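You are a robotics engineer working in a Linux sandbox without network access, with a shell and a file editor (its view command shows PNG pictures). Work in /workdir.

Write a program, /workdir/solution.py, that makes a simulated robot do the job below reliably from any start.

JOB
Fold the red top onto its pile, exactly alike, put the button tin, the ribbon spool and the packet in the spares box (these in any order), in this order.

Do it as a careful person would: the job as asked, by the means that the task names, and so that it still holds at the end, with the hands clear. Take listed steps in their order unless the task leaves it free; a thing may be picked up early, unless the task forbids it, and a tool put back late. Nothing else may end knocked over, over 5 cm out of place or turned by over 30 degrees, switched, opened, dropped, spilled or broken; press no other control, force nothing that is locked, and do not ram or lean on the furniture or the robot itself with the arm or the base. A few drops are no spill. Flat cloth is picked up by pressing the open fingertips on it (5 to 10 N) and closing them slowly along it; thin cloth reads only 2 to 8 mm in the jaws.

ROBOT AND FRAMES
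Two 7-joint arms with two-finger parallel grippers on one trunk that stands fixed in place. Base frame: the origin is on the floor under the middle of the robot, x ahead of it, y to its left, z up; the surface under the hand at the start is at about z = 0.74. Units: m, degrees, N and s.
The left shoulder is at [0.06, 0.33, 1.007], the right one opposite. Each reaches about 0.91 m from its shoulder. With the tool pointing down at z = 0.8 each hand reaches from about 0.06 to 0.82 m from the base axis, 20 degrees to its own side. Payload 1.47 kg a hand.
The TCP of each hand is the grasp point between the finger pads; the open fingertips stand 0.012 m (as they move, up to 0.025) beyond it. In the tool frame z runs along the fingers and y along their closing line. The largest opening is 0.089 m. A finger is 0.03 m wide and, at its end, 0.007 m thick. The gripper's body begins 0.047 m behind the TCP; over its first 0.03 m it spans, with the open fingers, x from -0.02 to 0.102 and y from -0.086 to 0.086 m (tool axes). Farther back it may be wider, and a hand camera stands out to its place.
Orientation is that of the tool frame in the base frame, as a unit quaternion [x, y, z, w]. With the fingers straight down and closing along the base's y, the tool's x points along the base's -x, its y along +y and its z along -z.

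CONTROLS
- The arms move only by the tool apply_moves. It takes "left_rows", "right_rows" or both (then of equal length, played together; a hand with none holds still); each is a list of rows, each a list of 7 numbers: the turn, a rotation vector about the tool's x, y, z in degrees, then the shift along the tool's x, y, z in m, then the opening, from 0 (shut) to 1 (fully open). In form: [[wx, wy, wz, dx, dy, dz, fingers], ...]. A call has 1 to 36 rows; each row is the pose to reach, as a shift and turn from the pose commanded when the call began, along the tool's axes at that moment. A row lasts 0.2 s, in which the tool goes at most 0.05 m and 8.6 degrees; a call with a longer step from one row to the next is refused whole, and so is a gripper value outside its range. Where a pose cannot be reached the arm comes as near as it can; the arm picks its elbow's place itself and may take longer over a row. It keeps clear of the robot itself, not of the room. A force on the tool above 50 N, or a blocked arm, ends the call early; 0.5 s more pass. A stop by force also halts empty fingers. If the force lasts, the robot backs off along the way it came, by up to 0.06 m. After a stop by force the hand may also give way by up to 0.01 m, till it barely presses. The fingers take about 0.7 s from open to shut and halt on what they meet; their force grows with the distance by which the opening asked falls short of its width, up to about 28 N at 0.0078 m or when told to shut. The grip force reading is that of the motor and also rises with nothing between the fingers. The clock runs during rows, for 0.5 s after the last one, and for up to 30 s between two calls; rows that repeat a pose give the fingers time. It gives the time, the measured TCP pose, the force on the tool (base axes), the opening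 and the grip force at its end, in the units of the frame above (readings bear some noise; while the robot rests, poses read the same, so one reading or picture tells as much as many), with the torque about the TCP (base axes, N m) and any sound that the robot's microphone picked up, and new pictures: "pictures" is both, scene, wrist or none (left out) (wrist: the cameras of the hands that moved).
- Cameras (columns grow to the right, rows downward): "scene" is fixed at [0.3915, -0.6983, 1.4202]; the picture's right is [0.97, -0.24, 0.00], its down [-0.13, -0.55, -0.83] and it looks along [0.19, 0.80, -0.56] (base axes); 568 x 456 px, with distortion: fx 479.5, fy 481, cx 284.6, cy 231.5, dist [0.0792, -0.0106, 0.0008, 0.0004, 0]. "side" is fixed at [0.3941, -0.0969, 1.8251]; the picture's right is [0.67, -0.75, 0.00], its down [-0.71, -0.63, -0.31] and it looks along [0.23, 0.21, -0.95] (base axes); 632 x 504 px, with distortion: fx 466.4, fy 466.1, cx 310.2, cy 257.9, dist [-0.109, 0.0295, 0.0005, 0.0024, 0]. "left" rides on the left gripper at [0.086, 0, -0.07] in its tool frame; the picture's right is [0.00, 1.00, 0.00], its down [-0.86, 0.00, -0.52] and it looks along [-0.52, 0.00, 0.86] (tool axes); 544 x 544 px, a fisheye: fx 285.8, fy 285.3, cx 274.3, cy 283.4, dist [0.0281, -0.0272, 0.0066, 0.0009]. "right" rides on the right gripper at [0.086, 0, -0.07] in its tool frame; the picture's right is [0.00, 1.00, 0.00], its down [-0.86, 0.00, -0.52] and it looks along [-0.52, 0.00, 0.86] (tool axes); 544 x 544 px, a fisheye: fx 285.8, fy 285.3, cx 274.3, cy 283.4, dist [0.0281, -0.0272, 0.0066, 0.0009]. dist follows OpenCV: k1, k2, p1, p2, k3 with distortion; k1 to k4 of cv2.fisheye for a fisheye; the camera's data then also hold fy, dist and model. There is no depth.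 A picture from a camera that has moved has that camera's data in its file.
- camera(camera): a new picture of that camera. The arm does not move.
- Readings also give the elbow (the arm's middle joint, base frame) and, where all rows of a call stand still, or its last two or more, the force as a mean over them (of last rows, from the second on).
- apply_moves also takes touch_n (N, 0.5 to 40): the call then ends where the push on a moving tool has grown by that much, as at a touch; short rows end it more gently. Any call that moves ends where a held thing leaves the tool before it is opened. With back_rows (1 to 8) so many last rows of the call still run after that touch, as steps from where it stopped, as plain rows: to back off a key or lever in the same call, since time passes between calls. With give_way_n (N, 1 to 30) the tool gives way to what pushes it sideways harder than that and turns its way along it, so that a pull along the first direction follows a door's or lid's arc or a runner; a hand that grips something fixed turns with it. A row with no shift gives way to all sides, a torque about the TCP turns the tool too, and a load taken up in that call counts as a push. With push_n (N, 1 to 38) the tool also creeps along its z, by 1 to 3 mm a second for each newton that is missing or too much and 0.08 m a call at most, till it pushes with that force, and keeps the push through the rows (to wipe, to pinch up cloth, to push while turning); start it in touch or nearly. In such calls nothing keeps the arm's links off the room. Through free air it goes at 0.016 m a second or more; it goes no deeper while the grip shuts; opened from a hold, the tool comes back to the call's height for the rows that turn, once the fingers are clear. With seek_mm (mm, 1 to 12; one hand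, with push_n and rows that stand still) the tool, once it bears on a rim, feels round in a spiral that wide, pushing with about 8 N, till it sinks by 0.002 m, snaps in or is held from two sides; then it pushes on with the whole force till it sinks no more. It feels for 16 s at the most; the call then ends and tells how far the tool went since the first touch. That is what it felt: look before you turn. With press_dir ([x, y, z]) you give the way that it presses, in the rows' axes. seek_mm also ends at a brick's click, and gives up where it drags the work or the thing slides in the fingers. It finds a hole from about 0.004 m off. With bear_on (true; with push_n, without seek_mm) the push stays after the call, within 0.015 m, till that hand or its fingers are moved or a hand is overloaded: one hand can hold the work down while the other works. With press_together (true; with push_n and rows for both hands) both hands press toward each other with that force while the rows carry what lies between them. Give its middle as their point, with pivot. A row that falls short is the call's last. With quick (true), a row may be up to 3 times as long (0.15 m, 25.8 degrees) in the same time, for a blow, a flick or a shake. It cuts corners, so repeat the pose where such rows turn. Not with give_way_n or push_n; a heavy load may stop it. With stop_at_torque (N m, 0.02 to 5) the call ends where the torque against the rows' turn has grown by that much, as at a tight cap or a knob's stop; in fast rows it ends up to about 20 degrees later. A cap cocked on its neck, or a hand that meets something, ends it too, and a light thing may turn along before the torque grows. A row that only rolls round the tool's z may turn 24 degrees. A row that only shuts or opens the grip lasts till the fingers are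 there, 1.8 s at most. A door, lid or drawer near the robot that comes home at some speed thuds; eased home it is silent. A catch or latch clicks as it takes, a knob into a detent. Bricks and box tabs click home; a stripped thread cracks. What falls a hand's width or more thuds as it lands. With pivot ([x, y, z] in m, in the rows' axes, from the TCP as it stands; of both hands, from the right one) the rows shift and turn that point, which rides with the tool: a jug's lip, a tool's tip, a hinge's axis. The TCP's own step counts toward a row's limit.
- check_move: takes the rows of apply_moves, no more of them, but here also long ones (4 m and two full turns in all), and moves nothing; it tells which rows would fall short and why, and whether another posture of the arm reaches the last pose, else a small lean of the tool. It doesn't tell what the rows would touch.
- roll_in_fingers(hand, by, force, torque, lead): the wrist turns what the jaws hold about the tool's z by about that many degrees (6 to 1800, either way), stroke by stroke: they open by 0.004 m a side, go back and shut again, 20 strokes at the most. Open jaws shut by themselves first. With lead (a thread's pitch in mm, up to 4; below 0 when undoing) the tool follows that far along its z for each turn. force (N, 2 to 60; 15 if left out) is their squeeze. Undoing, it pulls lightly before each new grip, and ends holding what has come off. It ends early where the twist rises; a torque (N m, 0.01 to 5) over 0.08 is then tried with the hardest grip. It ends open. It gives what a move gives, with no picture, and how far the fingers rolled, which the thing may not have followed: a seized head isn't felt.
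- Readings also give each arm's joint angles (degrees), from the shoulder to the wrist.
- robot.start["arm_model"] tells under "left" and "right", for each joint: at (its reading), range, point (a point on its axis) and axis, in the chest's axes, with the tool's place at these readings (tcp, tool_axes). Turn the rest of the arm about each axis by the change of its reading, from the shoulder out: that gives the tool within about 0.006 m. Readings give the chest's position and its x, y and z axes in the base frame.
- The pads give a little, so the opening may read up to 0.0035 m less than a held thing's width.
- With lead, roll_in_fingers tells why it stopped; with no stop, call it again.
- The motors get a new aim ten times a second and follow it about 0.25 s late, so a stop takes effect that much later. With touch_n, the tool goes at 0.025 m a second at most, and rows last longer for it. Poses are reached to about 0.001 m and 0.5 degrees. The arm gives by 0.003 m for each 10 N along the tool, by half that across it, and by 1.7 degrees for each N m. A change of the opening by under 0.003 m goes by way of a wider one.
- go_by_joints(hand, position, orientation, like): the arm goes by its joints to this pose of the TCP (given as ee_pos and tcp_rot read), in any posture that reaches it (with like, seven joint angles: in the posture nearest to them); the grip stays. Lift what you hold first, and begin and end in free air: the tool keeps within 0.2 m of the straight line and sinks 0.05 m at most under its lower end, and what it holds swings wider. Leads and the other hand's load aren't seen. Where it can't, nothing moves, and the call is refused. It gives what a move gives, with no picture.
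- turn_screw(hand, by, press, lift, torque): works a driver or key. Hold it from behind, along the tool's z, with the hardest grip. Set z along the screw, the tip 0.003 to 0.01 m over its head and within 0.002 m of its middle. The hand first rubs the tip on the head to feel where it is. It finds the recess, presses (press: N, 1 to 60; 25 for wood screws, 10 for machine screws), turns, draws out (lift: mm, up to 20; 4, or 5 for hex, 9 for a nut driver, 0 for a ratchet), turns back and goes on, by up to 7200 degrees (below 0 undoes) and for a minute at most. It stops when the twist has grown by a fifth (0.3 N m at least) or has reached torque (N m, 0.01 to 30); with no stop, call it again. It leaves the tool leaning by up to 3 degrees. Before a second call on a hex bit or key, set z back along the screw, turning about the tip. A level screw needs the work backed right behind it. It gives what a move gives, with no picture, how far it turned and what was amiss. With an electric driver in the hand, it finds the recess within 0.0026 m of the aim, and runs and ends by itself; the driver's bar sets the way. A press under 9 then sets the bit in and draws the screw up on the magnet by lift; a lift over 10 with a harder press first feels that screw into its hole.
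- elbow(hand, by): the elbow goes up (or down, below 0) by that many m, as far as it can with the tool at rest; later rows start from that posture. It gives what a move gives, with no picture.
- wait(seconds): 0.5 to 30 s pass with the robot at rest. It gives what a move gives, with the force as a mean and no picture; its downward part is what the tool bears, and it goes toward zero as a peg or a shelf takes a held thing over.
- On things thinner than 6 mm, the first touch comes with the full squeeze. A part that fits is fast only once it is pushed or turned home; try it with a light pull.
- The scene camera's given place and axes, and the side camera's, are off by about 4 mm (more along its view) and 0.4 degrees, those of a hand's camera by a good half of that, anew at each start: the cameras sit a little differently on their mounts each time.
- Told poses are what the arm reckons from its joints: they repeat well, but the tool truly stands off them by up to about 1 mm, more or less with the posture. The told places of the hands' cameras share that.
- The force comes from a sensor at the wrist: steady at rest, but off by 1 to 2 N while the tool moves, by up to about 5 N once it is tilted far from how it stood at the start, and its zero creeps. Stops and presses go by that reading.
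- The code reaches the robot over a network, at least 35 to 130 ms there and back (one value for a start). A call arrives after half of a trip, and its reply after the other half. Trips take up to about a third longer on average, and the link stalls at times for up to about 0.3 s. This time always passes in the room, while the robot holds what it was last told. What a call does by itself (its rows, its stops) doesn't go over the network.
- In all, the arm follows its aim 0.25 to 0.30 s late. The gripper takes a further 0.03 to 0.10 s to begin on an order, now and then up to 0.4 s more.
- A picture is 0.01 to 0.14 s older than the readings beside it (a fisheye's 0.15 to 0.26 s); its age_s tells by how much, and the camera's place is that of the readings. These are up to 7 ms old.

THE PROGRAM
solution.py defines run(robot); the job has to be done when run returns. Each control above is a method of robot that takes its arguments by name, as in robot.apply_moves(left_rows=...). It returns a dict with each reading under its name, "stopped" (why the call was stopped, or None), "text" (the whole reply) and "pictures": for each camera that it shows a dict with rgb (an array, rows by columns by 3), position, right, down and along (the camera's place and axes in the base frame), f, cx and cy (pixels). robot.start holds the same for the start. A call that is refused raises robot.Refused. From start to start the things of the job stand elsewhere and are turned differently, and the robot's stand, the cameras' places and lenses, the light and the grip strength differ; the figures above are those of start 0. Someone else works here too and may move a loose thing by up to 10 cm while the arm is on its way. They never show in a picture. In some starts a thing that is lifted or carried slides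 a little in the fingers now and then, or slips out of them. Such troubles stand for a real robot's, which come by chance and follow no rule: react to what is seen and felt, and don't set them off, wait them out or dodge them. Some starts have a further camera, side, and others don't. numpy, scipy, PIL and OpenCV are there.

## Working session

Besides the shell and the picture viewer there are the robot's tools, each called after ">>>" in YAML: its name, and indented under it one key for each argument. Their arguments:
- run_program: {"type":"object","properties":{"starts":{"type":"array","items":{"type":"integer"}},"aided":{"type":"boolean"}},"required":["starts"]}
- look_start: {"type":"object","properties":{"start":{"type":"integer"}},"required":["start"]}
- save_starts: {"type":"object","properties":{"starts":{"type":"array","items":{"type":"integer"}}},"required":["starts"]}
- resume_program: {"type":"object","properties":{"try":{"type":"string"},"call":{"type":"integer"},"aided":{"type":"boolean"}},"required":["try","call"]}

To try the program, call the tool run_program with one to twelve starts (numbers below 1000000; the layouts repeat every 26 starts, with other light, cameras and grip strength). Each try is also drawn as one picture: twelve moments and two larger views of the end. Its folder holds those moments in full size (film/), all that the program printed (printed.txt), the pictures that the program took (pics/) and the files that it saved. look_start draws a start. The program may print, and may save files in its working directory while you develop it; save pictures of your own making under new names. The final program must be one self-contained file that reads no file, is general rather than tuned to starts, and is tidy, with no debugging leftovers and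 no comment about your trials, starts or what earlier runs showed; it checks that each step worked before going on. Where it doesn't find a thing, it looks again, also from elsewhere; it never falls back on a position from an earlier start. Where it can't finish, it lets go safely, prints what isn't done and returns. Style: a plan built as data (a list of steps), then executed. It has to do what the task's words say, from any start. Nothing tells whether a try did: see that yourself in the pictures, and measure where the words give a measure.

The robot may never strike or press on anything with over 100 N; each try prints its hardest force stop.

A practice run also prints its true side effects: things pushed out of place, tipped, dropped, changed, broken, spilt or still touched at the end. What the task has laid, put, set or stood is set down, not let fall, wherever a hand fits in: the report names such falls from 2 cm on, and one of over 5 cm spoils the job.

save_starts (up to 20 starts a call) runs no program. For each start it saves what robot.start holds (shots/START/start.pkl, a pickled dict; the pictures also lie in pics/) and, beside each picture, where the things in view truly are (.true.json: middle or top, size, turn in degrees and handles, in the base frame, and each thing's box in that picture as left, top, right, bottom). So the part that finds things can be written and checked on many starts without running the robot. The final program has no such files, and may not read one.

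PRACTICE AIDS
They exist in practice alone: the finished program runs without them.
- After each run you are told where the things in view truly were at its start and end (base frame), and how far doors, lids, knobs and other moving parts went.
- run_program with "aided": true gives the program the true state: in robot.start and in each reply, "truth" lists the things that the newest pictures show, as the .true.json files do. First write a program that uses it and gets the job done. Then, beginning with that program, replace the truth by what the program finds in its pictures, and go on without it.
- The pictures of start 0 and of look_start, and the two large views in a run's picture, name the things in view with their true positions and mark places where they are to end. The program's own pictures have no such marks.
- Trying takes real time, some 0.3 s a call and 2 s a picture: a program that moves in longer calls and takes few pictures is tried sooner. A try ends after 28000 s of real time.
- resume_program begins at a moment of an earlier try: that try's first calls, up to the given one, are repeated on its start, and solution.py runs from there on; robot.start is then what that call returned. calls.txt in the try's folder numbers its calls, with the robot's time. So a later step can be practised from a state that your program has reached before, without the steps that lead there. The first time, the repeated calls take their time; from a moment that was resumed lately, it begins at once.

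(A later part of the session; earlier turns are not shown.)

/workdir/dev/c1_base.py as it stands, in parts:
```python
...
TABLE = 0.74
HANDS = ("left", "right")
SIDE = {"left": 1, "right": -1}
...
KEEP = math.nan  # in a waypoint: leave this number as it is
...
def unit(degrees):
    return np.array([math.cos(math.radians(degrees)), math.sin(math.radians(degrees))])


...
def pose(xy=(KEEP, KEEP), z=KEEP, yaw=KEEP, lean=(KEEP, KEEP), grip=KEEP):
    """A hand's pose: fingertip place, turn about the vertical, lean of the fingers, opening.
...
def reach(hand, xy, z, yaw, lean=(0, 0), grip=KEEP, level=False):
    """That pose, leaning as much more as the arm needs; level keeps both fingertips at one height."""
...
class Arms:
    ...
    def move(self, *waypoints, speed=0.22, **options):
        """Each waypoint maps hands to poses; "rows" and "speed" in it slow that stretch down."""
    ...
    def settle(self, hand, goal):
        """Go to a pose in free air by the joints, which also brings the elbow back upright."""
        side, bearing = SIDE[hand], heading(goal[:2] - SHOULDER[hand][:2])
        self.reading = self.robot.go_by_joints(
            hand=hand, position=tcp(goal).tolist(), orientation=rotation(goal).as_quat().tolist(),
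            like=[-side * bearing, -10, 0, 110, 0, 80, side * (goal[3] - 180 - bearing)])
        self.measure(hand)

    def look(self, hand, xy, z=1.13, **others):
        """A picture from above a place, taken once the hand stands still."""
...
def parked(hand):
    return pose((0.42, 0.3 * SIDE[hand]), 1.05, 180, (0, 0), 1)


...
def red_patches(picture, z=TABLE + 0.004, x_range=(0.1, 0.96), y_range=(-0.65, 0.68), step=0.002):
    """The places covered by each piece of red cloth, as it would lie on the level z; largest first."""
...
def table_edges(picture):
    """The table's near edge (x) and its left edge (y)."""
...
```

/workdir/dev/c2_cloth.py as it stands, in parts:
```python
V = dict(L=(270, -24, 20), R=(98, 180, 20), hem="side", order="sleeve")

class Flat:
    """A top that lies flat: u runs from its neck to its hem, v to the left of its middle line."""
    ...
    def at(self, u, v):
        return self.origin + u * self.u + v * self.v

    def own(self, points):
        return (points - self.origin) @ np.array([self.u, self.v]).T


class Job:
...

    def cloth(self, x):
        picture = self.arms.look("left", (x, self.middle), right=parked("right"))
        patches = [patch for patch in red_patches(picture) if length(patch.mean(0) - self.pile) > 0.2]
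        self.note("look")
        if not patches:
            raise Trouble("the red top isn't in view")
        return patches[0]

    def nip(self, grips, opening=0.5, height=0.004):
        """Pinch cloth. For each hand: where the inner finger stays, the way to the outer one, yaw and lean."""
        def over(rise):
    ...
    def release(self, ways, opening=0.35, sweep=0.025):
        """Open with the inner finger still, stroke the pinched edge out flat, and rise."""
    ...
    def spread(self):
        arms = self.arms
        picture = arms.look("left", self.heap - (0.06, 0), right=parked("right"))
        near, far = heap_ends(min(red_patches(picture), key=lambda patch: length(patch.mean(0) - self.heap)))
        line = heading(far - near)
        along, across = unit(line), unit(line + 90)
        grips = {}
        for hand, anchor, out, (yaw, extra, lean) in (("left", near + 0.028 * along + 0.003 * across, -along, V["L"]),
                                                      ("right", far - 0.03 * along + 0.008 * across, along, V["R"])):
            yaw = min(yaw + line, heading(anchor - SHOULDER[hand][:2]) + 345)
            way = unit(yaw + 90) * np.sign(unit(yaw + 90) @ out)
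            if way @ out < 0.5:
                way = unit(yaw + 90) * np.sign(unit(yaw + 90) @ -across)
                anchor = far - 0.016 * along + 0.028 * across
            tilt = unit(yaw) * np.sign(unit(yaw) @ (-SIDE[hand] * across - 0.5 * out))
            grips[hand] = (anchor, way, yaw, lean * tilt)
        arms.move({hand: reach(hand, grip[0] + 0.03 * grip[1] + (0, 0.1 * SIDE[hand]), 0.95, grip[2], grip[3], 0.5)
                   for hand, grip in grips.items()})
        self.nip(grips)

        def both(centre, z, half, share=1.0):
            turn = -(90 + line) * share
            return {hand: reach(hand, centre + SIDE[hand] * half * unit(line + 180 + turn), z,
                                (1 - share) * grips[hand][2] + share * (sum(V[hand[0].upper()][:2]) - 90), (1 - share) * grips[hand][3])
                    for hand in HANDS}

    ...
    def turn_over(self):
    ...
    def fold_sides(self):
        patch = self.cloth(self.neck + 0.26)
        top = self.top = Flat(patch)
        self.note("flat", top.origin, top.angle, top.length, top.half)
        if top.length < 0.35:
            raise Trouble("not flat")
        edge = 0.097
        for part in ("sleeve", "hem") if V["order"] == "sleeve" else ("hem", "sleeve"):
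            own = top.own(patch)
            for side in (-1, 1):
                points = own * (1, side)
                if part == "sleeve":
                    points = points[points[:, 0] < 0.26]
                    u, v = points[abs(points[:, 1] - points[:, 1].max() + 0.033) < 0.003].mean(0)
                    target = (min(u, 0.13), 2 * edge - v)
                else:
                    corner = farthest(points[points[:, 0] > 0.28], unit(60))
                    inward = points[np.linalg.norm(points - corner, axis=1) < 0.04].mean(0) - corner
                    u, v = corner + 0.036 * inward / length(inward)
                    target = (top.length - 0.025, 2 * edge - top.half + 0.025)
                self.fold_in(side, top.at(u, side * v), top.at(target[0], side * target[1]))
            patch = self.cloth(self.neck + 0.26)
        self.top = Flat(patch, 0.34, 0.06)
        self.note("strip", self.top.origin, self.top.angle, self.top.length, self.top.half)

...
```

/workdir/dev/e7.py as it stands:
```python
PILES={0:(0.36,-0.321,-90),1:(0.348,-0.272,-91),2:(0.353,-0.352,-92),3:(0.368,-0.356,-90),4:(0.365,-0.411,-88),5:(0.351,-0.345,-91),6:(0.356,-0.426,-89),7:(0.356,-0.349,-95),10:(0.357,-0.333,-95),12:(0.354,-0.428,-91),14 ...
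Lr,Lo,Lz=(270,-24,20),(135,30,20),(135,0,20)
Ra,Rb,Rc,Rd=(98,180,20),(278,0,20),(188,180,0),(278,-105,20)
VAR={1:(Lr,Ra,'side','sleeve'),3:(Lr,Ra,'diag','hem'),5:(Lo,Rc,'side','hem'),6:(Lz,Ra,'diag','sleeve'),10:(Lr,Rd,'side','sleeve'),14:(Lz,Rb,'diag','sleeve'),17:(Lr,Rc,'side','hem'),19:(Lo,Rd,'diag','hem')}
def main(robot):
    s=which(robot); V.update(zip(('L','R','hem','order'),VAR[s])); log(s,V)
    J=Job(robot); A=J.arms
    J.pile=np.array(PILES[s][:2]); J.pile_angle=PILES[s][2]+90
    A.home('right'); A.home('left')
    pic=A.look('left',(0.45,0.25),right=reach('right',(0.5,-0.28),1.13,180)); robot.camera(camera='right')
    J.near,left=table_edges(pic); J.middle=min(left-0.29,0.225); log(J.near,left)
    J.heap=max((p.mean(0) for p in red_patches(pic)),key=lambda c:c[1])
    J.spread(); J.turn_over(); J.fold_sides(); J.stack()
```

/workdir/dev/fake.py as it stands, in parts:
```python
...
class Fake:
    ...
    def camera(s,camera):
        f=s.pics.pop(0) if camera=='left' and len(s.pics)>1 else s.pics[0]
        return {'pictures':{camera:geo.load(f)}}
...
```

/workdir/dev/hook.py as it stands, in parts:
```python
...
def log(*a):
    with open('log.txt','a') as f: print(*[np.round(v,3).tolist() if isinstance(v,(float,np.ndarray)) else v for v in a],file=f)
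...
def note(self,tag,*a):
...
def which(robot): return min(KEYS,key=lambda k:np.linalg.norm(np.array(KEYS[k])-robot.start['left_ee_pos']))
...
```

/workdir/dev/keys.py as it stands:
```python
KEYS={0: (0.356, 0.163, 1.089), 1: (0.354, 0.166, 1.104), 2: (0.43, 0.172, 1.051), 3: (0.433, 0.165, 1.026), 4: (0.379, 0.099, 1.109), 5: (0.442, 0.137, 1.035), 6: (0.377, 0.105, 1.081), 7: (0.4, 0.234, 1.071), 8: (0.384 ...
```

View /workdir/dev/b.png

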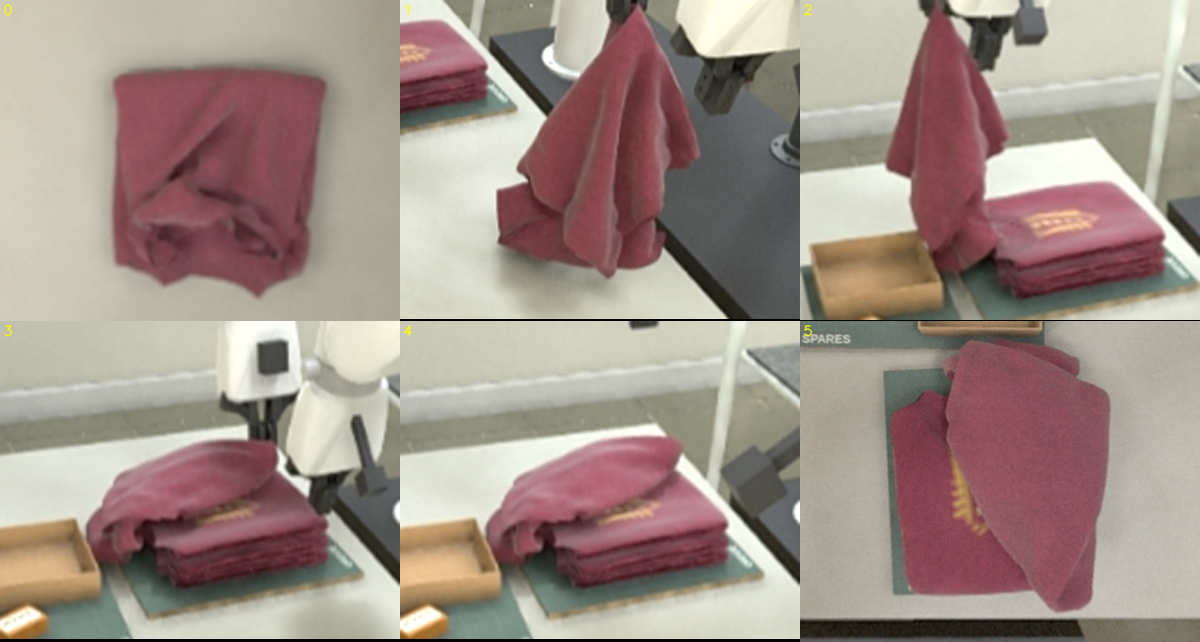

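```bash
cd /workdir/dev; python - <<'E'
s=open('c2_cloth.py').read()
a=s.index('        grips = {}\n        for hand, anchor, out'); b=s.index('        arms.move({hand: reach(hand, grip[0] + 0.03')
s=s[:a]+'''        grips = {"left": (near + 0.031 * unit(line + 48) + 0.015 * unit(line - 42), unit(line + 225), line + 135, 20 * unit(line - 45)),
                 "right": (far - 0.032 * along + 0.01 * across, unit(line + 8), line + 98, 20 * unit(line + 98))}
'''+s[b:]
s=s.replace('(sum(V[hand[0].upper()][:2]) - 90)','V[hand]')
s=s.replace('V = dict(L=(270, -24, 20), R=(98, 180, 20), hem="side", order="sleeve")','V = dict(left=45, right=215)')
s=s.replace('''for part in ("sleeve", "hem") if V["order"] == "sleeve" else ("hem", "sleeve"):''','''for part in ("sleeve",):''')
s=s.replace("edge = 0.097","edge = V['edge']").replace("target = (min(u, 0.13), 2 * edge - v)","target = (u + V['down'], 2 * edge - v)")
s=s[:s.index('        self.top = Flat(patch, 0.34, 0.06)')]+"        return patch\n\n\n"
s=s.replace("def cloth(self, x):","def cloth(self, x, z=0.004):").replace("red_patches(picture) if length","red_patches(picture, TABLE + z) if length")
open('c2_cloth.py','w').write(s)
E
cat > x1.py <<'E'
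def pair(centre,z,angle,apart,pitch=0,grip=KEEP,tilt=12):
    return {hand: reach(hand, centre + apart * side * unit(angle + 90), z, 180 + 90 * side + angle,
                        -tilt * side * unit(angle + 90) + pitch * unit(angle), grip) for hand, side in SIDE.items()}
def nip2(J,centre,angle,ap,out,opening,height):
    v=unit(angle+90); grips={h:(centre+ap*s*v,out*unit(angle),180+90*s+angle,-12*s*v) for h,s in SIDE.items()}
    J.arms.move({h:reach(h,g[0]+0.05*SIDE[h]*v,0.95,g[2],g[3],opening) for h,g in grips.items()})
    J.nip(grips,opening,height)
def strip(J,patch):
    top=J.top=Flat(patch,0.34,0.06); own=top.own(patch)
    end=own[abs(own[:,0]-top.length+0.035)<0.005,1]; mid=(end.min()+end.max())/2
    hem=np.median([own[abs(own[:,1]-mid-v)<0.003,0].max() for v in(-0.07,0,0.07)])
    sh=own[abs(own[:,0]-0.055)<0.005,1]
    J.note('strip',top.origin,top.angle,hem,mid,np.ptp(end),np.ptp(sh),2*top.half)
    return top,hem,mid,np.ptp(end)/2,(sh.min()+sh.max())/2,np.ptp(sh)/2
def narrow(J,patch):
    A=J.arms; top,hem,mid,half,_,_=strip(J,patch); c=top.at(hem-0.04,mid)
    A.move(pair(c,0.95,top.angle,half+0.04,grip=0.5),pair(c,0.77,top.angle,half-0.014),{**pair(c,TABLE+0.005,top.angle,half-0.014),'rows':2})
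    g=pair(top.at(hem-0.04,0),TABLE+0.005,top.angle,0.088-0.014)
    A.move({'rows':3,'left':pose(),'right':pose()},{**{h:pose(g[h][:2]) for h in g},'rows':4},push_n=3); J.note('narrowed')
    A.move({h:pose(z=0.84) for h in HANDS})
def halve(J,patch,L=0.225):
    A=J.arms; top,hem,mid,half,smid,shalf=strip(J,patch)
    if V['way']>0:
        b=0.03; ap=half-0.02; nip2(J,top.at(hem-b,mid),top.angle,ap,1,0.5,0.005); r=hem-b-L
        A.move(*[pair(top.at(L+r*u+0.012*(u<0),mid*(1+u)/2),TABLE+0.012+z,top.angle,a) for u,z,a in((0.2,0.75*r,ap),(-0.15,0.8*r,ap),(-0.85,0.035,ap),(-1,0.014,min(ap,0.068)))],speed=0.15)
    else:
        b=V['bite']; ap=shalf-0.02; nip2(J,top.at(b,smid),top.angle,ap,-1,0.55,0.006); r=L-b
        A.move(*[pair(top.at(L-r*u-0.005*(u<0),smid*(1+u)/2),TABLE+0.012+z,top.angle,ap,p) for u,z,p in((0.25,0.75*r,0),(-0.2,0.8*r,-10),(-1,0.008,-20))],speed=0.15)
    J.note('halved')
    J.release({h:-V['way']*top.u for h in HANDS},sweep=0.02)
def packet(patch,way):
    mid=np.median(patch[:,1]); cuts=np.arange(-0.06,0.061,0.01)
    k,x=np.polyfit(cuts,[way*(way*patch[abs(patch[:,1]-mid-c)<0.002,0]).max() for c in cuts],1); ang=-math.degrees(math.atan(k))
    u,v=unit(ang),unit(ang+90); U,Vv=(patch-(x,mid))@u*-way,(patch-(x,mid))@v
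    row=Vv[abs(U-0.025)<0.004]
    return (x,mid)+(row.min()+row.max())/2*v,ang,U.max(),np.ptp(row)
def carry(J,patch,bite=0.034):
    A=J.arms; way=V['way']; end,ang,L,Wd=packet(patch,way); u=way*unit(ang); ap=Wd/2-0.024
    J.note('packet',end,ang,L,Wd)
    nip2(J,end-bite*u,ang,ap,way,0.55,0.007)
    H=L-bite+0.005
    A.move(pair(end-0.07*u,0.80,ang,ap),pair(end-0.75*L*u,TABLE+0.85*H,ang,ap),pair(end-0.75*L*u,0.811+H+0.045,ang,ap),speed=0.18); J.note('hang','scene')
    a=J.pile_angle; w=unit(a); far=J.pile+0.1145*w
    A.move(pair(far+0.01*w,0.811+H+0.04,a,ap),speed=0.2); J.note('over','scene')
    A.move(*[pair(far-x*w,0.811+z,a,ap) for x,z in((-0.01,H+0.012),(0.035,H-0.012),(0.11,H-0.075),(H-0.01,0.04),(H+0.005,0.018))],speed=0.12); J.note('down','scene')
    J.release({h:-w for h in HANDS},sweep=0.012)
    A.move({"left":pose((0.42,0.05),1.02,220,(0,0)),"right":reach('right',J.pile-(0,0.05),1.0,130)})
    A.look("right",J.pile,1.03,left=parked("left")); J.note("end","scene")
E
cat > e10.py <<'E'
V.update(slack=0.004,pitch=0,drag=0.012,rise=0.04,sweep=0.012,bite=0.048,edge=0.095,down=0.005,way=1,narrow=False)
V.update(peel=[(0.8,0.2),(0.0,0.45),(-0.5,0.8)],back=[(0,0.95),(0.5,0.6)])
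D_=dict(peel=[(0.8,0.2),(0.0,0.4),(-0.55,0.66)],back=[(0,0.88),(0.5,0.58)])
VAR={3:{},19:dict(D_,narrow=True,left=70),5:dict(D_,way=-1,narrow=True),6:dict(way=-1,narrow=True,left=70,down=0.025,right=190),10:dict(D_,down=0.025,right=190),2:dict(way=-1,narrow=True,bite=0.04,right=235)}
def main(robot):
    s=which(robot); V.update(VAR[s]); log(s,VAR[s])
    J=Job(robot); A=J.arms
    J.pile=np.array(PILES[s][:2]); J.pile_angle=PILES[s][2]+90
    A.settle('right',parked('right')); A.settle('left',parked('left'))
    pic=A.look('left',(0.45,0.25),right=reach('right',(0.5,-0.28),1.13,180)); robot.camera(camera='right')
    J.near,left=table_edges(pic); J.middle=min(left-0.29,0.225); J.neck=max(0.3,J.near+0.03)
    J.heap=max((p.mean(0) for p in red_patches(pic)),key=lambda c:c[1])
    J.spread(); J.turn_over(); p=J.fold_sides()
    if V['narrow']: narrow(J,p); p=J.cloth(J.neck+0.26)
    halve(J,p); carry(J,J.cloth(J.neck+0.2-0.04*V['way'],0.014))
E
head -1 e7.py >> keys.py
cat c1_base.py c2_cloth.py keys.py hook.py x1.py e10.py > ../solution.py
P=../runs/010_start19/pics; for s in 19 5; do python fake.py $s $P/005_left.png $P/008_left.png $P/022_left.png $P/032_left.png $P/046_left.png $P/046_left.png $(ls ../runs/012_start19/pics/*_left.png | tail -1) 2>&1| grep -E 'wrist|strip|packet|end|rror|halved' | cut -c1-150; done
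```

```text
[strip] 73/0 [0.254, 0.188] -3.082 0.42 -0.004 0.235 0.19 0.206
[strip] 85/0 [0.254, 0.188] -3.082 0.42 -0.004 0.235 0.19 0.206
[halved] 96/0 l:[0.33,0.252,0.766] y267 l[-1,-12] Fz0 w3.0 j0 r:[0.322,0.116,0.766] y87 l[1,12] Fz0 w3.0 j0
[packet] 101/0 [0.468, 0.18] 0.504 0.219 0.204
[end] 126/0 scene
[strip] 74/0 [0.254, 0.188] -3.082 0.42 -0.004 0.235 0.19 0.206
[strip] 85/0 [0.254, 0.188] -3.082 0.42 -0.004 0.235 0.19 0.206
[halved] 97/0 l:[0.655,0.242,0.76] y267 l[-21,-11] Fz0 w3.0 j0 r:[0.647,0.092,0.76] y87 l[-6,22] Fz0 w3.0 j0
[packet] 102/0 [0.264, 0.194] -5.336 0.21 0.187
[end] 126/0 scene
```

>>> run_program:
  starts: [2,3,5,6,10,19]
  aided: true

```text
start 2: the program ran to its end; ended at 101 s after 43 calls; force stops 1, the hardest at 50 N; side effects: red top is still touched; picture: runs/013_start2/film.png
truly, at the start (base frame, m): red top middle [0.399, 0.162, 0.772], its own corners (two of the hem, then the upper outer ends) [[0.384, 0.084, 0.741], [0.393, 0.156, 0.741], [0.506, 0.186, 0.741], [0.311, 0.128, 0.741]], the middle of its top edge [0.441, 0.238, 0.745], 20% lying open; button tin middle [0.512, -0.096, 0.756], turned 56.0 degrees; spares box top [0.61, -0.34, 0.753], turned -90.0 degrees; ribbon spool middle [0.675, -0.186, 0.761], turned -38.0 degrees; packet middle [0.596, -0.166, 0.759], turned -106.0 degrees; folded red top middle [0.353, -0.352, 0.801], turned -92.0 degrees; folded red top middle [0.359, -0.347, 0.78], turned -90.0 degrees; folded red top middle [0.353, -0.356, 0.759], turned -93.0 degrees; order board middle [0.353, -0.351, 0.744], turned -92.0 degrees; spares box middle [0.61, -0.34, 0.766], turned -90.0 degrees
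truly, at the end (base frame, m): red top middle [0.478, 0.204, 0.75], its own corners (two of the hem, then the upper outer ends) [[0.698, 0.26, 0.758], [0.692, 0.11, 0.752], [0.41, 0.21, 0.747], [0.398, 0.174, 0.761]], the middle of its top edge [0.318, 0.209, 0.742], 51% lying open; button tin middle [0.512, -0.096, 0.756], turned 56.0 degrees; spares box top [0.61, -0.34, 0.753], turned -90.0 degrees; ribbon spool middle [0.675, -0.186, 0.761], turned -38.0 degrees; packet middle [0.596, -0.166, 0.759], turned -106.0 degrees
failed

start 3: the program ran to its end; ended at 132 s after 56 calls; force stops 0; side effects: none; picture: runs/013_start3/film.png
truly, at the start (base frame, m): red top middle [0.403, 0.052, 0.772], its own corners (two of the hem, then the upper outer ends) [[0.409, -0.027, 0.741], [0.399, 0.045, 0.741], [0.5, 0.103, 0.741], [0.327, -0.005, 0.741]], the middle of its top edge [0.423, 0.136, 0.745], 21% lying open; button tin middle [0.667, -0.219, 0.759], turned -37.0 degrees; spares box top [0.61, -0.34, 0.753], turned -90.0 degrees; ribbon spool middle [0.515, -0.117, 0.758], turned 86.0 degrees; packet middle [0.58, -0.212, 0.759], turned -164.0 degrees; folded red top middle [0.368, -0.356, 0.801], turned -90.0 degrees; folded red top middle [0.375, -0.351, 0.78], turned -89.0 degrees; folded red top middle [0.368, -0.359, 0.759], turned -92.0 degrees; order board middle [0.368, -0.356, 0.744], turned -90.0 degrees; spares box middle [0.61, -0.34, 0.766], turned -90.0 degrees
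truly, at the end (base frame, m): red top middle [0.363, -0.353, 0.817], its own corners (two of the hem, then the upper outer ends) [[0.396, -0.257, 0.752], [0.397, -0.455, 0.791], [0.378, -0.357, 0.824], [0.454, -0.329, 0.812]], the middle of its top edge [0.492, -0.368, 0.79], 37% lying open; button tin middle [0.667, -0.219, 0.759], turned -37.0 degrees; spares box top [0.61, -0.34, 0.753], turned -90.0 degrees; ribbon spool middle [0.515, -0.117, 0.758], turned 86.0 degrees; packet middle [0.58, -0.212, 0.759], turned -164.0 degrees; folded red top middle [0.368, -0.356, 0.801], turned -90.0 degrees; folded red top middle [0.375, -0.351, 0.78], turned -89.0 degrees; folded red top middle [0.368, -0.359, 0.759], turned -92.0 degrees; order board middle [0.368, -0.356, 0.744], turned -90.0 degrees; spares box middle [0.61, -0.34, 0.766], turned -90.0 degrees; spares board middle [0.61, -0.26, 0.744], turned -90.0 degrees

start 5: the program ran to its end; ended at 139 s after 61 calls; force stops 0; side effects: none; picture: runs/013_start5/film.png
truly, at the start (base frame, m): red top middle [0.401, 0.075, 0.772], its own corners (two of the hem, then the upper outer ends) [[0.414, -0.003, 0.741], [0.398, 0.068, 0.741], [0.495, 0.134, 0.741], [0.33, 0.013, 0.741]], the middle of its top edge [0.416, 0.161, 0.745], 21% lying open; button tin middle [0.549, -0.124, 0.758], turned -154.0 degrees; spares box top [0.628, -0.364, 0.753], turned -84.0 degrees; ribbon spool middle [0.599, -0.239, 0.761], turned -65.0 degrees; packet middle [0.743, -0.17, 0.75], turned 86.0 degrees; folded red top middle [0.351, -0.345, 0.801], turned -91.0 degrees; folded red top middle [0.357, -0.34, 0.78], turned -90.0 degrees; folded red top middle [0.351, -0.348, 0.759],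 turned -93.0 degrees; order board middle [0.351, -0.344, 0.744], turned -91.0 degrees; spares board middle [0.621, -0.285, 0.744], turned -84.0 degrees; spares box middle [0.628, -0.364, 0.766], turned -84.0 degrees
truly, at the end (base frame, m): red top middle [0.347, -0.349, 0.818], its own corners (two of the hem, then the upper outer ends) [[0.467, -0.23, 0.751], [0.456, -0.468, 0.775], [0.389, -0.385, 0.818], [0.304, -0.347, 0.816]], the middle of its top edge [0.439, -0.344, 0.827], 35% lying open; button tin middle [0.549, -0.124, 0.758], turned -154.0 degrees; spares box top [0.628, -0.364, 0.753], turned -84.0 degrees; ribbon spool middle [0.599, -0.239, 0.761], turned -65.0 degrees; packet middle [0.743, -0.17, 0.75], turned 86.0 degrees; folded red top middle [0.351, -0.345, 0.801], turned -91.0 degrees; folded red top middle [0.357, -0.34, 0.78], turned -90.0 degrees; folded red top middle [0.351, -0.348, 0.759], turned -93.0 degrees; order board middle [0.351, -0.344, 0.744], turned -91.0 degrees; spares box middle [0.628, -0.364, 0.766], turned -84.0 degrees; spares board middle [0.621, -0.285, 0.744], turned -84.0 degrees

start 6: the program ran to its end; ended at 138 s after 61 calls; force stops 0; side effects: none; picture: runs/013_start6/film.png
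truly, at the start (base frame, m): red top middle [0.425, 0.044, 0.772], its own corners (two of the hem, then the upper outer ends) [[0.419, -0.035, 0.741], [0.421, 0.038, 0.741], [0.529, 0.08, 0.741], [0.342, 0.0, 0.741]], the middle of its top edge [0.458, 0.124, 0.745], 21% lying open; button tin middle [0.618, -0.281, 0.759], turned 31.0 degrees; spares box top [0.661, -0.4, 0.753], turned 88.0 degrees; ribbon spool middle [0.723, -0.142, 0.752], turned 128.0 degrees; packet middle [0.76, -0.267, 0.75], turned 53.0 degrees; spares board middle [0.61, -0.36, 0.744], turned -90.0 degrees; spares box middle [0.661, -0.4, 0.766], turned 88.0 degrees; folded red top middle [0.356, -0.426, 0.801], turned -89.0 degrees; folded red top middle [0.364, -0.419, 0.78], turned -88.0 degrees; folded red top middle [0.356, -0.428, 0.759], turned -90.0 degrees; order board middle [0.356, -0.425, 0.744], turned -89.0 degrees
truly, at the end (base frame, m): red top middle [0.374, -0.421, 0.819], its own corners (two of the hem, then the upper outer ends) [[0.471, -0.318, 0.801], [0.454, -0.525, 0.752], [0.392, -0.422, 0.831], [0.411, -0.424, 0.823]], the middle of its top edge [0.486, -0.415, 0.798], 34% lying open; button tin middle [0.618, -0.281, 0.759], turned 31.0 degrees; spares box top [0.661, -0.4, 0.753], turned 88.0 degrees; ribbon spool middle [0.723, -0.142, 0.752], turned 128.0 degrees; packet middle [0.76, -0.267, 0.75], turned 53.0 degrees; folded red top middle [0.356, -0.426, 0.801], turned -89.0 degrees; folded red top middle [0.364, -0.419, 0.78], turned -88.0 degrees; folded red top middle [0.356, -0.428, 0.759], turned -90.0 degrees; order board middle [0.356, -0.425, 0.744], turned -89.0 degrees; spares board middle [0.61, -0.36, 0.744], turned -90.0 degrees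; spares box middle [0.661, -0.4, 0.766], turned 88.0 degrees

start 10: the program ran to its end; ended at 126 s after 57 calls; force stops 0; side effects: none; picture: runs/013_start10/film.png
truly, at the start (base frame, m): red top middle [0.393, 0.055, 0.772], its own corners (two of the hem, then the upper outer ends) [[0.41, -0.023, 0.741], [0.391, 0.047, 0.741], [0.483, 0.119, 0.741], [0.326, -0.012, 0.741]], the middle of its top edge [0.402, 0.141, 0.745], 21% lying open; button tin middle [0.756, -0.261, 0.75], turned 8.0 degrees; spares box top [0.604, -0.26, 0.753], turned 179.0 degrees; ribbon spool middle [0.753, -0.165, 0.752], turned -160.0 degrees; packet middle [0.58, -0.105, 0.759], turned -120.0 degrees; folded red top middle [0.357, -0.333, 0.801], turned -95.0 degrees; folded red top middle [0.363, -0.331, 0.78], turned -94.0 degrees; folded red top middle [0.356, -0.339, 0.759], turned -97.0 degrees; order board middle [0.357, -0.332, 0.744], turned -95.0 degrees
truly, at the end (base frame, m): red top middle [0.37, -0.329, 0.803], its own corners (two of the hem, then the upper outer ends) [[0.366, -0.234, 0.779], [0.316, -0.417, 0.781], [0.4, -0.383, 0.817], [0.393, -0.221, 0.755]], the middle of its top edge [0.477, -0.338, 0.751], 44% lying open; button tin middle [0.756, -0.261, 0.75], turned 8.0 degrees; spares box top [0.604, -0.26, 0.753], turned 179.0 degrees; ribbon spool middle [0.753, -0.165, 0.752], turned -160.0 degrees; packet middle [0.58, -0.105, 0.759], turned -120.0 degrees; folded red top middle [0.357, -0.333, 0.801], turned -95.0 degrees; folded red top middle [0.363, -0.331, 0.78], turned -94.0 degrees; folded red top middle [0.356, -0.339, 0.759], turned -97.0 degrees; order board middle [0.357, -0.332, 0.744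], turned -95.0 degrees; spares box middle [0.604, -0.26, 0.766], turned 179.0 degrees; spares board middle [0.613, -0.255, 0.744], turned -89.0 degrees

start 19: the program ran to its end; ended at 87 s after 38 calls; force stops 0; side effects: none; picture: runs/013_start19/film.png
truly, at the start (base frame, m): red top middle [0.398, 0.151, 0.772], its own corners (two of the hem, then the upper outer ends) [[0.375, 0.075, 0.741], [0.392, 0.146, 0.741], [0.508, 0.163, 0.741], [0.307, 0.126, 0.741]], the middle of its top edge [0.448, 0.222, 0.745], 20% lying open; button tin middle [0.665, -0.097, 0.759], turned -19.0 degrees; spares box top [0.612, -0.332, 0.753], turned -91.0 degrees; ribbon spool middle [0.763, -0.2, 0.752], turned -177.0 degrees; packet middle [0.648, -0.212, 0.759], turned -152.0 degrees; folded red top middle [0.366, -0.332, 0.801], turned -87.0 degrees; folded red top middle [0.373, -0.324, 0.78], turned -86.0 degrees; folded red top middle [0.368, -0.333, 0.759], turned -89.0 degrees
truly, at the end (base frame, m): red top middle [0.483, 0.214, 0.75], its own corners (two of the hem, then the upper outer ends) [[0.702, 0.279, 0.754], [0.694, 0.125, 0.752], [0.407, 0.213, 0.746], [0.404, 0.186, 0.76]], the middle of its top edge [0.348, 0.217, 0.742], 51% lying open; button tin middle [0.665, -0.097, 0.759], turned -19.0 degrees; spares box top [0.612, -0.332, 0.753], turned -91.0 degrees; ribbon spool middle [0.763, -0.2, 0.752], turned -177.0 degrees; packet middle [0.648, -0.212, 0.759], turned -152.0 degrees; spares board middle [0.613, -0.252, 0.744], turned -91.0 degrees
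failed
```

```bash
cd /workdir; ls; ls dev; ls runs | tail -30; for s in 2 3 5 6 10 19; do echo "== $s"; ls runs/013_start$s runs/013_start$s/pics | tr '\n' ' '; echo; done
```

```text
dev
pics
runs
shots
solution.py
start0
a.png
b.png
c1_base.py
c2_cloth.py
crop.py
e1.py
e10.py
e2.py
e3.py
e4.py
e5.py
e6.py
e7.py
e8.py
e9.py
fake.py
geo.py
hook.py
keys.py
kin.py
lib.py
log.txt
mk.sh
mont.py
ov.py
t_heap.py
x1.py
007_start1
007_start2
007_start3
007_start4
007_start5
007_start6
007_start7
008_start7
009_start1
009_start10
009_start14
009_start17
009_start19
009_start3
009_start5
009_start6
010_start10
010_start14
010_start19
010_start3
010_start5
010_start6
011_start19
012_start19
013_start10
013_start19
013_start2
013_start3
013_start5
013_start6
== 2
runs/013_start2: calls.txt film film.png log.txt pics printed.txt solution.py  runs/013_start2/pics: 000_left.json 000_left.png 000_right.json 000_right.png 000_scene.json 000_scene.png 000_side.json 000_side.png 005_left.json 005_left.png 006_right.json 006_right.png 008_left.json 008_left.png 023_left.json 023_left.png 028_scene.json 028_scene.png 033_left.json 033_left.png 046_left.json 046_left.png 053_left.json 053_left.png 
== 3
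runs/013_start3: calls.txt film film.png log.txt pics printed.txt solution.py  runs/013_start3/pics: 000_left.json 000_left.png 000_right.json 000_right.png 000_scene.json 000_scene.png 000_side.json 000_side.png 005_left.json 005_left.png 006_right.json 006_right.png 008_left.json 008_left.png 023_left.json 023_left.png 029_scene.json 029_scene.png 034_left.json 034_left.png 048_left.json 048_left.png 058_left.json 058_left.png 064_scene.json 064_scene.png 066_scene.json 066_scene.png 068_scene.json 068_scene.png 073_right.json 073_right.png 074_scene.json 074_scene.png 
== 5
runs/013_start5: calls.txt film film.png log.txt pics printed.txt solution.py  runs/013_start5/pics: 000_left.json 000_left.png 000_right.json 000_right.png 000_scene.json 000_scene.png 000_side.json 000_side.png 005_left.json 005_left.png 006_right.json 006_right.png 008_left.json 008_left.png 022_left.json 022_left.png 027_scene.json 027_scene.png 032_left.json 032_left.png 046_left.json 046_left.png 053_left.json 053_left.png 063_left.json 063_left.png 069_scene.json 069_scene.png 071_scene.json 071_scene.png 073_scene.json 073_scene.png 078_right.json 078_right.png 079_scene.json 079_scene.png 
== 6
runs/013_start6: calls.txt film film.png log.txt pics printed.txt solution.py  runs/013_start6/pics: 000_left.json 000_left.png 000_right.json 000_right.png 000_scene.json 000_scene.png 000_side.json 000_side.png 005_left.json 005_left.png 006_right.json 006_right.png 008_left.json 008_left.png 020_left.json 020_left.png 026_scene.json 026_scene.png 031_left.json 031_left.png 045_left.json 045_left.png 051_left.json 051_left.png 061_left.json 061_left.png 067_scene.json 067_scene.png 069_scene.json 069_scene.png 071_scene.json 071_scene.png 077_right.json 077_right.png 078_scene.json 078_scene.png 
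== 10
runs/013_start10: calls.txt film film.png log.txt pics printed.txt solution.py  runs/013_start10/pics: 000_left.json 000_left.png 000_right.json 000_right.png 000_scene.json 000_scene.png 000_side.json 000_side.png 005_left.json 005_left.png 006_right.json 006_right.png 008_left.json 008_left.png 023_left.json 023_left.png 029_scene.json 029_scene.png 034_left.json 034_left.png 047_left.json 047_left.png 057_left.json 057_left.png 063_scene.json 063_scene.png 065_scene.json 065_scene.png 067_scene.json 067_scene.png 072_right.json 072_right.png 073_scene.json 073_scene.png 
== 19
runs/013_start19: calls.txt film film.png log.txt pics printed.txt solution.py  runs/013_start19/pics: 000_left.json 000_left.png 000_right.json 000_right.png 000_scene.json 000_scene.png 000_side.json 000_side.png 005_left.json 005_left.png 006_right.json 006_right.png 008_left.json 008_left.png 022_left.json 022_left.png 027_scene.json 027_scene.png 032_left.json 032_left.png 045_left.json 045_left.png 
```

```bash
cd /workdir/dev; cat c1_base.py
```

```text
"""Fold the red top onto its pile, then put the three spares into the spares box."""
import math

import cv2
import numpy as np
from scipy import ndimage
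from scipy.spatial.transform import Rotation

TABLE = 0.74
HANDS = ("left", "right")
SIDE = {"left": 1, "right": -1}
SHOULDER = {hand: np.array([0.06, 0.33 * side, 1.007]) for hand, side in SIDE.items()}
JAW = 0.089  # largest opening
TIP = 0.024  # the shut fingertips stand this far beyond the TCP
KEEP = math.nan  # in a waypoint: leave this number as it is


class Trouble(Exception):
    """A step did not go as planned."""


class Slipped(Trouble):
    """What was held has left the fingers."""


# ---------------------------------------------------------------- geometry

def unit(degrees):
    return np.array([math.cos(math.radians(degrees)), math.sin(math.radians(degrees))])


def heading(vector):
    return math.degrees(math.atan2(vector[1], vector[0]))


def length(vector):
    return float(np.linalg.norm(vector))


def wrap(degrees, period=360):
    return (degrees + period / 2) % period - period / 2


def pose(xy=(KEEP, KEEP), z=KEEP, yaw=KEEP, lean=(KEEP, KEEP), grip=KEEP):
    """A hand's pose: fingertip place, turn about the vertical, lean of the fingers, opening.

    At yaw 180 the fingers close along y and the camera is on the far side.
    The lean is a horizontal vector, in degrees, toward which the fingers point.
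    """
    return np.array([*xy, z, yaw, *lean, grip], float)


def rotation(state):
    tilt = Rotation.from_rotvec([state[5], -state[4], 0], degrees=True)
    return tilt * Rotation.from_euler("z", state[3], degrees=True) * Rotation.from_quat([0, 1, 0, 0])


def tcp(state):
    return state[:3] - rotation(state).apply([0, 0, TIP])


def clearance(state):
    """How far the lowest corner of the fingertips lies under the pose's point."""
    half = state[6] * JAW / 2
    short = 0.054 - math.sqrt(0.055 ** 2 - (half - 0.009) ** 2)
    corners = [[a * 0.011, b * (half + 0.004), -short] for a in (-1, 1) for b in (-1, 1)]
    return -rotation(state).apply(corners)[:, 2].min()


def stretch(hand, state):
    """Distance from the shoulder to the wrist that a pose needs."""
    along = rotation(state).apply([0, 0, 1])
    arm = tcp(state) - 0.247 * along - SHOULDER[hand]
    return math.hypot(arm @ along, length(arm - (arm @ along) * along) - 0.076)


def reach(hand, xy, z, yaw, lean=(0, 0), grip=KEEP, level=False):
    """That pose, leaning as much more as the arm needs; level keeps both fingertips at one height."""
    out = unit(heading(xy - SHOULDER[hand][:2]))
    way = unit(yaw) * np.sign(unit(yaw) @ out) if level else out

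    def leaning(more):
        return pose(xy, z, yaw, lean + more * way, grip)

    def strain(more):
        return more + 3000 * max(0, stretch(hand, leaning(more)) - 0.625)

    state = leaning(min(range(0, 26 if level else 42, 2), key=strain) if strain(0) > 0 else 0)
    state[:2] -= out * max(0, stretch(hand, state) - 0.63) * 1.1
    return state


# ---------------------------------------------------------------- moving

class Arms:
    """Moves both hands through waypoints given in the base frame."""

    def __init__(self, robot):
        self.robot = robot
        self.reading = robot.start
        self.state = {}
        for hand in HANDS:
            width = self.width(hand)
            self.state[hand] = pose(grip=min(1.0, width / JAW) if width > 0.015 else 0.0)
            self.measure(hand)

    def width(self, hand):
        return self.reading[hand + "_gripper_width"]

    def force(self, hand):
        return np.array(self.reading[hand + "_wrist_force"])

    def measure(self, hand):
        turn = Rotation.from_quat(self.reading[hand + "_tcp_rot"])
        along = turn.apply([0, 0, 1])
        place = self.reading[hand + "_ee_pos"] + TIP * along
        lean = math.degrees(math.acos(min(1.0, -along[2]))) * unit(heading(along))
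        yaw = -(rotation(pose(yaw=0, lean=lean)).inv() * turn).as_rotvec(degrees=True)[2]
        about = heading(place - SHOULDER[hand]) + 180 + SIDE[hand] * self.reading[hand + "_joint angles"][6]
        self.state[hand] = pose(place[:2], place[2], about + wrap(yaw - about), lean, self.state[hand][6])

    def rows(self, hand, track):
        origin, back = tcp(self.state[hand]), rotation(self.state[hand]).inv()
        return [np.r_[(back * rotation(state)).as_rotvec(degrees=True), back.apply(tcp(state) - origin),
                      np.clip(state[6], 0, 1)].tolist() for state in track]

    def tracks(self, waypoints, speed):
        now = {hand: self.state[hand] for hand in HANDS if any(hand in point for point in waypoints)}
        tracks = {hand: [] for hand in now}
        for point in waypoints:
            steps = {hand: np.nan_to_num(point.get(hand, pose()) - now[hand]) for hand in now}
            count = point.get("rows", 1)
            for step in steps.values():
                turn = math.hypot(abs(step[3]) + 0.4 * length(step[4:6]), length(step[4:6]))
                count = max(count, math.ceil(length(step[:3]) / (0.2 * point.get("speed", speed))), math.ceil(turn / 8))
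            for hand, step in steps.items():
                tracks[hand] += [now[hand] + step * (i + 1) / count for i in range(count)]
                now[hand] = tracks[hand][-1]
        return tracks

    def move(self, *waypoints, speed=0.22, **options):
        """Each waypoint maps hands to poses; "rows" and "speed" in it slow that stretch down."""
        tracks = self.tracks(waypoints, speed)
        for first in range(0, max(map(len, tracks.values())), 36):
            part = {hand: track[first:first + 36] for hand, track in tracks.items()}
            rows = {hand + "_rows": self.rows(hand, track) for hand, track in part.items()}
            self.reading = self.robot.apply_moves(**rows, **options)
            stopped = self.reading["stopped"]
            missed = max(length(tcp(track[-1]) - self.reading[hand + "_ee_pos"]) for hand, track in part.items())
            for hand, track in part.items():
                self.state[hand] = track[-1].copy()
                if stopped or missed > 0.012 or "push_n" in options:
                    self.measure(hand)
            if stopped and "left the tool" in stopped:
                raise Slipped(stopped)
            if "touch_n" in options and stopped:
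                return
            if stopped or (missed > 0.012 and "push_n" not in options):
                raise Trouble(stopped or "a hand fell short of its pose")

    def settle(self, hand, goal):
        """Go to a pose in free air by the joints, which also brings the elbow back upright."""
        side, bearing = SIDE[hand], heading(goal[:2] - SHOULDER[hand][:2])
        self.reading = self.robot.go_by_joints(
            hand=hand, position=tcp(goal).tolist(), orientation=rotation(goal).as_quat().tolist(),
            like=[-side * bearing, -10, 0, 110, 0, 80, side * (goal[3] - 180 - bearing)])
        self.measure(hand)

    def look(self, hand, xy, z=1.13, **others):
        """A picture from above a place, taken once the hand stands still."""
        goals = {hand: reach(hand, xy, z, 180, grip=1), **others}
        for arm, goal in reversed(goals.items()):
            if abs(self.reading[arm + "_joint angles"][2]) > 40:
                self.settle(arm, goal)
        self.move(goals, {hand: pose()})
        return self.robot.camera(camera=hand)["pictures"][hand]


def parked(hand):
    return pose((0.42, 0.3 * SIDE[hand]), 1.05, 180, (0, 0), 1)


# ---------------------------------------------------------------- seeing

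def project(picture, points):
    """Pixel places of base-frame points; far outside the picture where they aren't in view."""
    rays = np.asarray(points, float) - picture["position"]
    x, y, z = (rays @ np.asarray(picture[axis]) for axis in ("right", "down", "along"))
    radius = np.hypot(x, y) + 1e-12
    angle = np.arctan2(radius, z)
    scale = angle * np.polyval([*picture["dist"][3::-1], 1], angle ** 2) / radius
    pixels = np.stack([picture["f"] * scale * x + picture["cx"], picture["fy"] * scale * y + picture["cy"]], -1)
    return np.where(angle[..., None] < 1.2, pixels, -99).astype(np.float32)


def sample(picture, xy, z):
    """The picture's colours at a grid of places on the level z."""
    pixels = project(picture, np.dstack([xy, np.broadcast_to(z, xy.shape[:2])]))
    return cv2.remap(picture["rgb"].astype(np.float32), pixels[..., 0], pixels[..., 1], cv2.INTER_LINEAR)


def grid(x_range, y_range, step):
    return np.dstack(np.meshgrid(np.arange(*x_range, step), np.arange(*y_range, step), indexing="ij"))


def table_colour(picture):
    colours = sample(picture, grid((0.3, 0.95), (-0.6, 0.42), 0.01), TABLE).reshape(-1, 3)
    colours = colours[colours.min(1) > 0]
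    return np.median(colours[colours[:, 1] >= np.median(colours[:, 1])], axis=0)


def tints(picture, xy, z):
    """Colours as shares of the table's, which takes out the light and the camera's cast."""
    return sample(picture, xy, z) / table_colour(picture)


def red_patches(picture, z=TABLE + 0.004, x_range=(0.1, 0.96), y_range=(-0.65, 0.68), step=0.002):
    """The places covered by each piece of red cloth, as it would lie on the level z; largest first."""
    xy = grid(x_range, y_range, step)
    red, green, blue = np.moveaxis(cv2.GaussianBlur(tints(picture, xy, z), (0, 0), 0.7), -1, 0)
    mask = (red > 1.5 * green + 0.02) & (blue > 0.97 * green)
    labels, count = ndimage.label(ndimage.binary_opening(ndimage.binary_fill_holes(mask)))
    patches = [xy[labels == label] for label in range(1, count + 1)]
    return sorted((patch for patch in patches if len(patch) * step ** 2 > 0.008), key=len, reverse=True)


def farthest(points, way):
    """The point that lies farthest in a direction."""
    reach_out = points @ way
    return points[reach_out > reach_out.max() - 0.002].mean(0)


def table_edges(picture):
    """The table's near edge (x) and its left edge (y)."""
    xy = grid((0.1, 0.75), (0.0, 0.75), 0.003)
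    light = tints(picture, xy, TABLE)[..., 1]
    along = np.percentile(light[:, :130], 85, axis=1)
    across = np.median(light[80:], axis=0)
    near = np.argmax(along[3:90] - along[:87]) + 2
    left = np.argmax(across[120:-3] - across[123:]) + 121
    return xy[near, 0, 0], xy[0, left, 1]


def heap_ends(patch):
    """The two places of a heap that lie farthest apart, the nearer one first."""
    hull = cv2.convexHull(patch.astype(np.float32))[:, 0].astype(float)
    spans = np.linalg.norm(hull[:, None] - hull, axis=2)
    ends = sorted(hull[list(np.unravel_index(spans.argmax(), spans.shape))], key=lambda end: end[0])
    return ends
```

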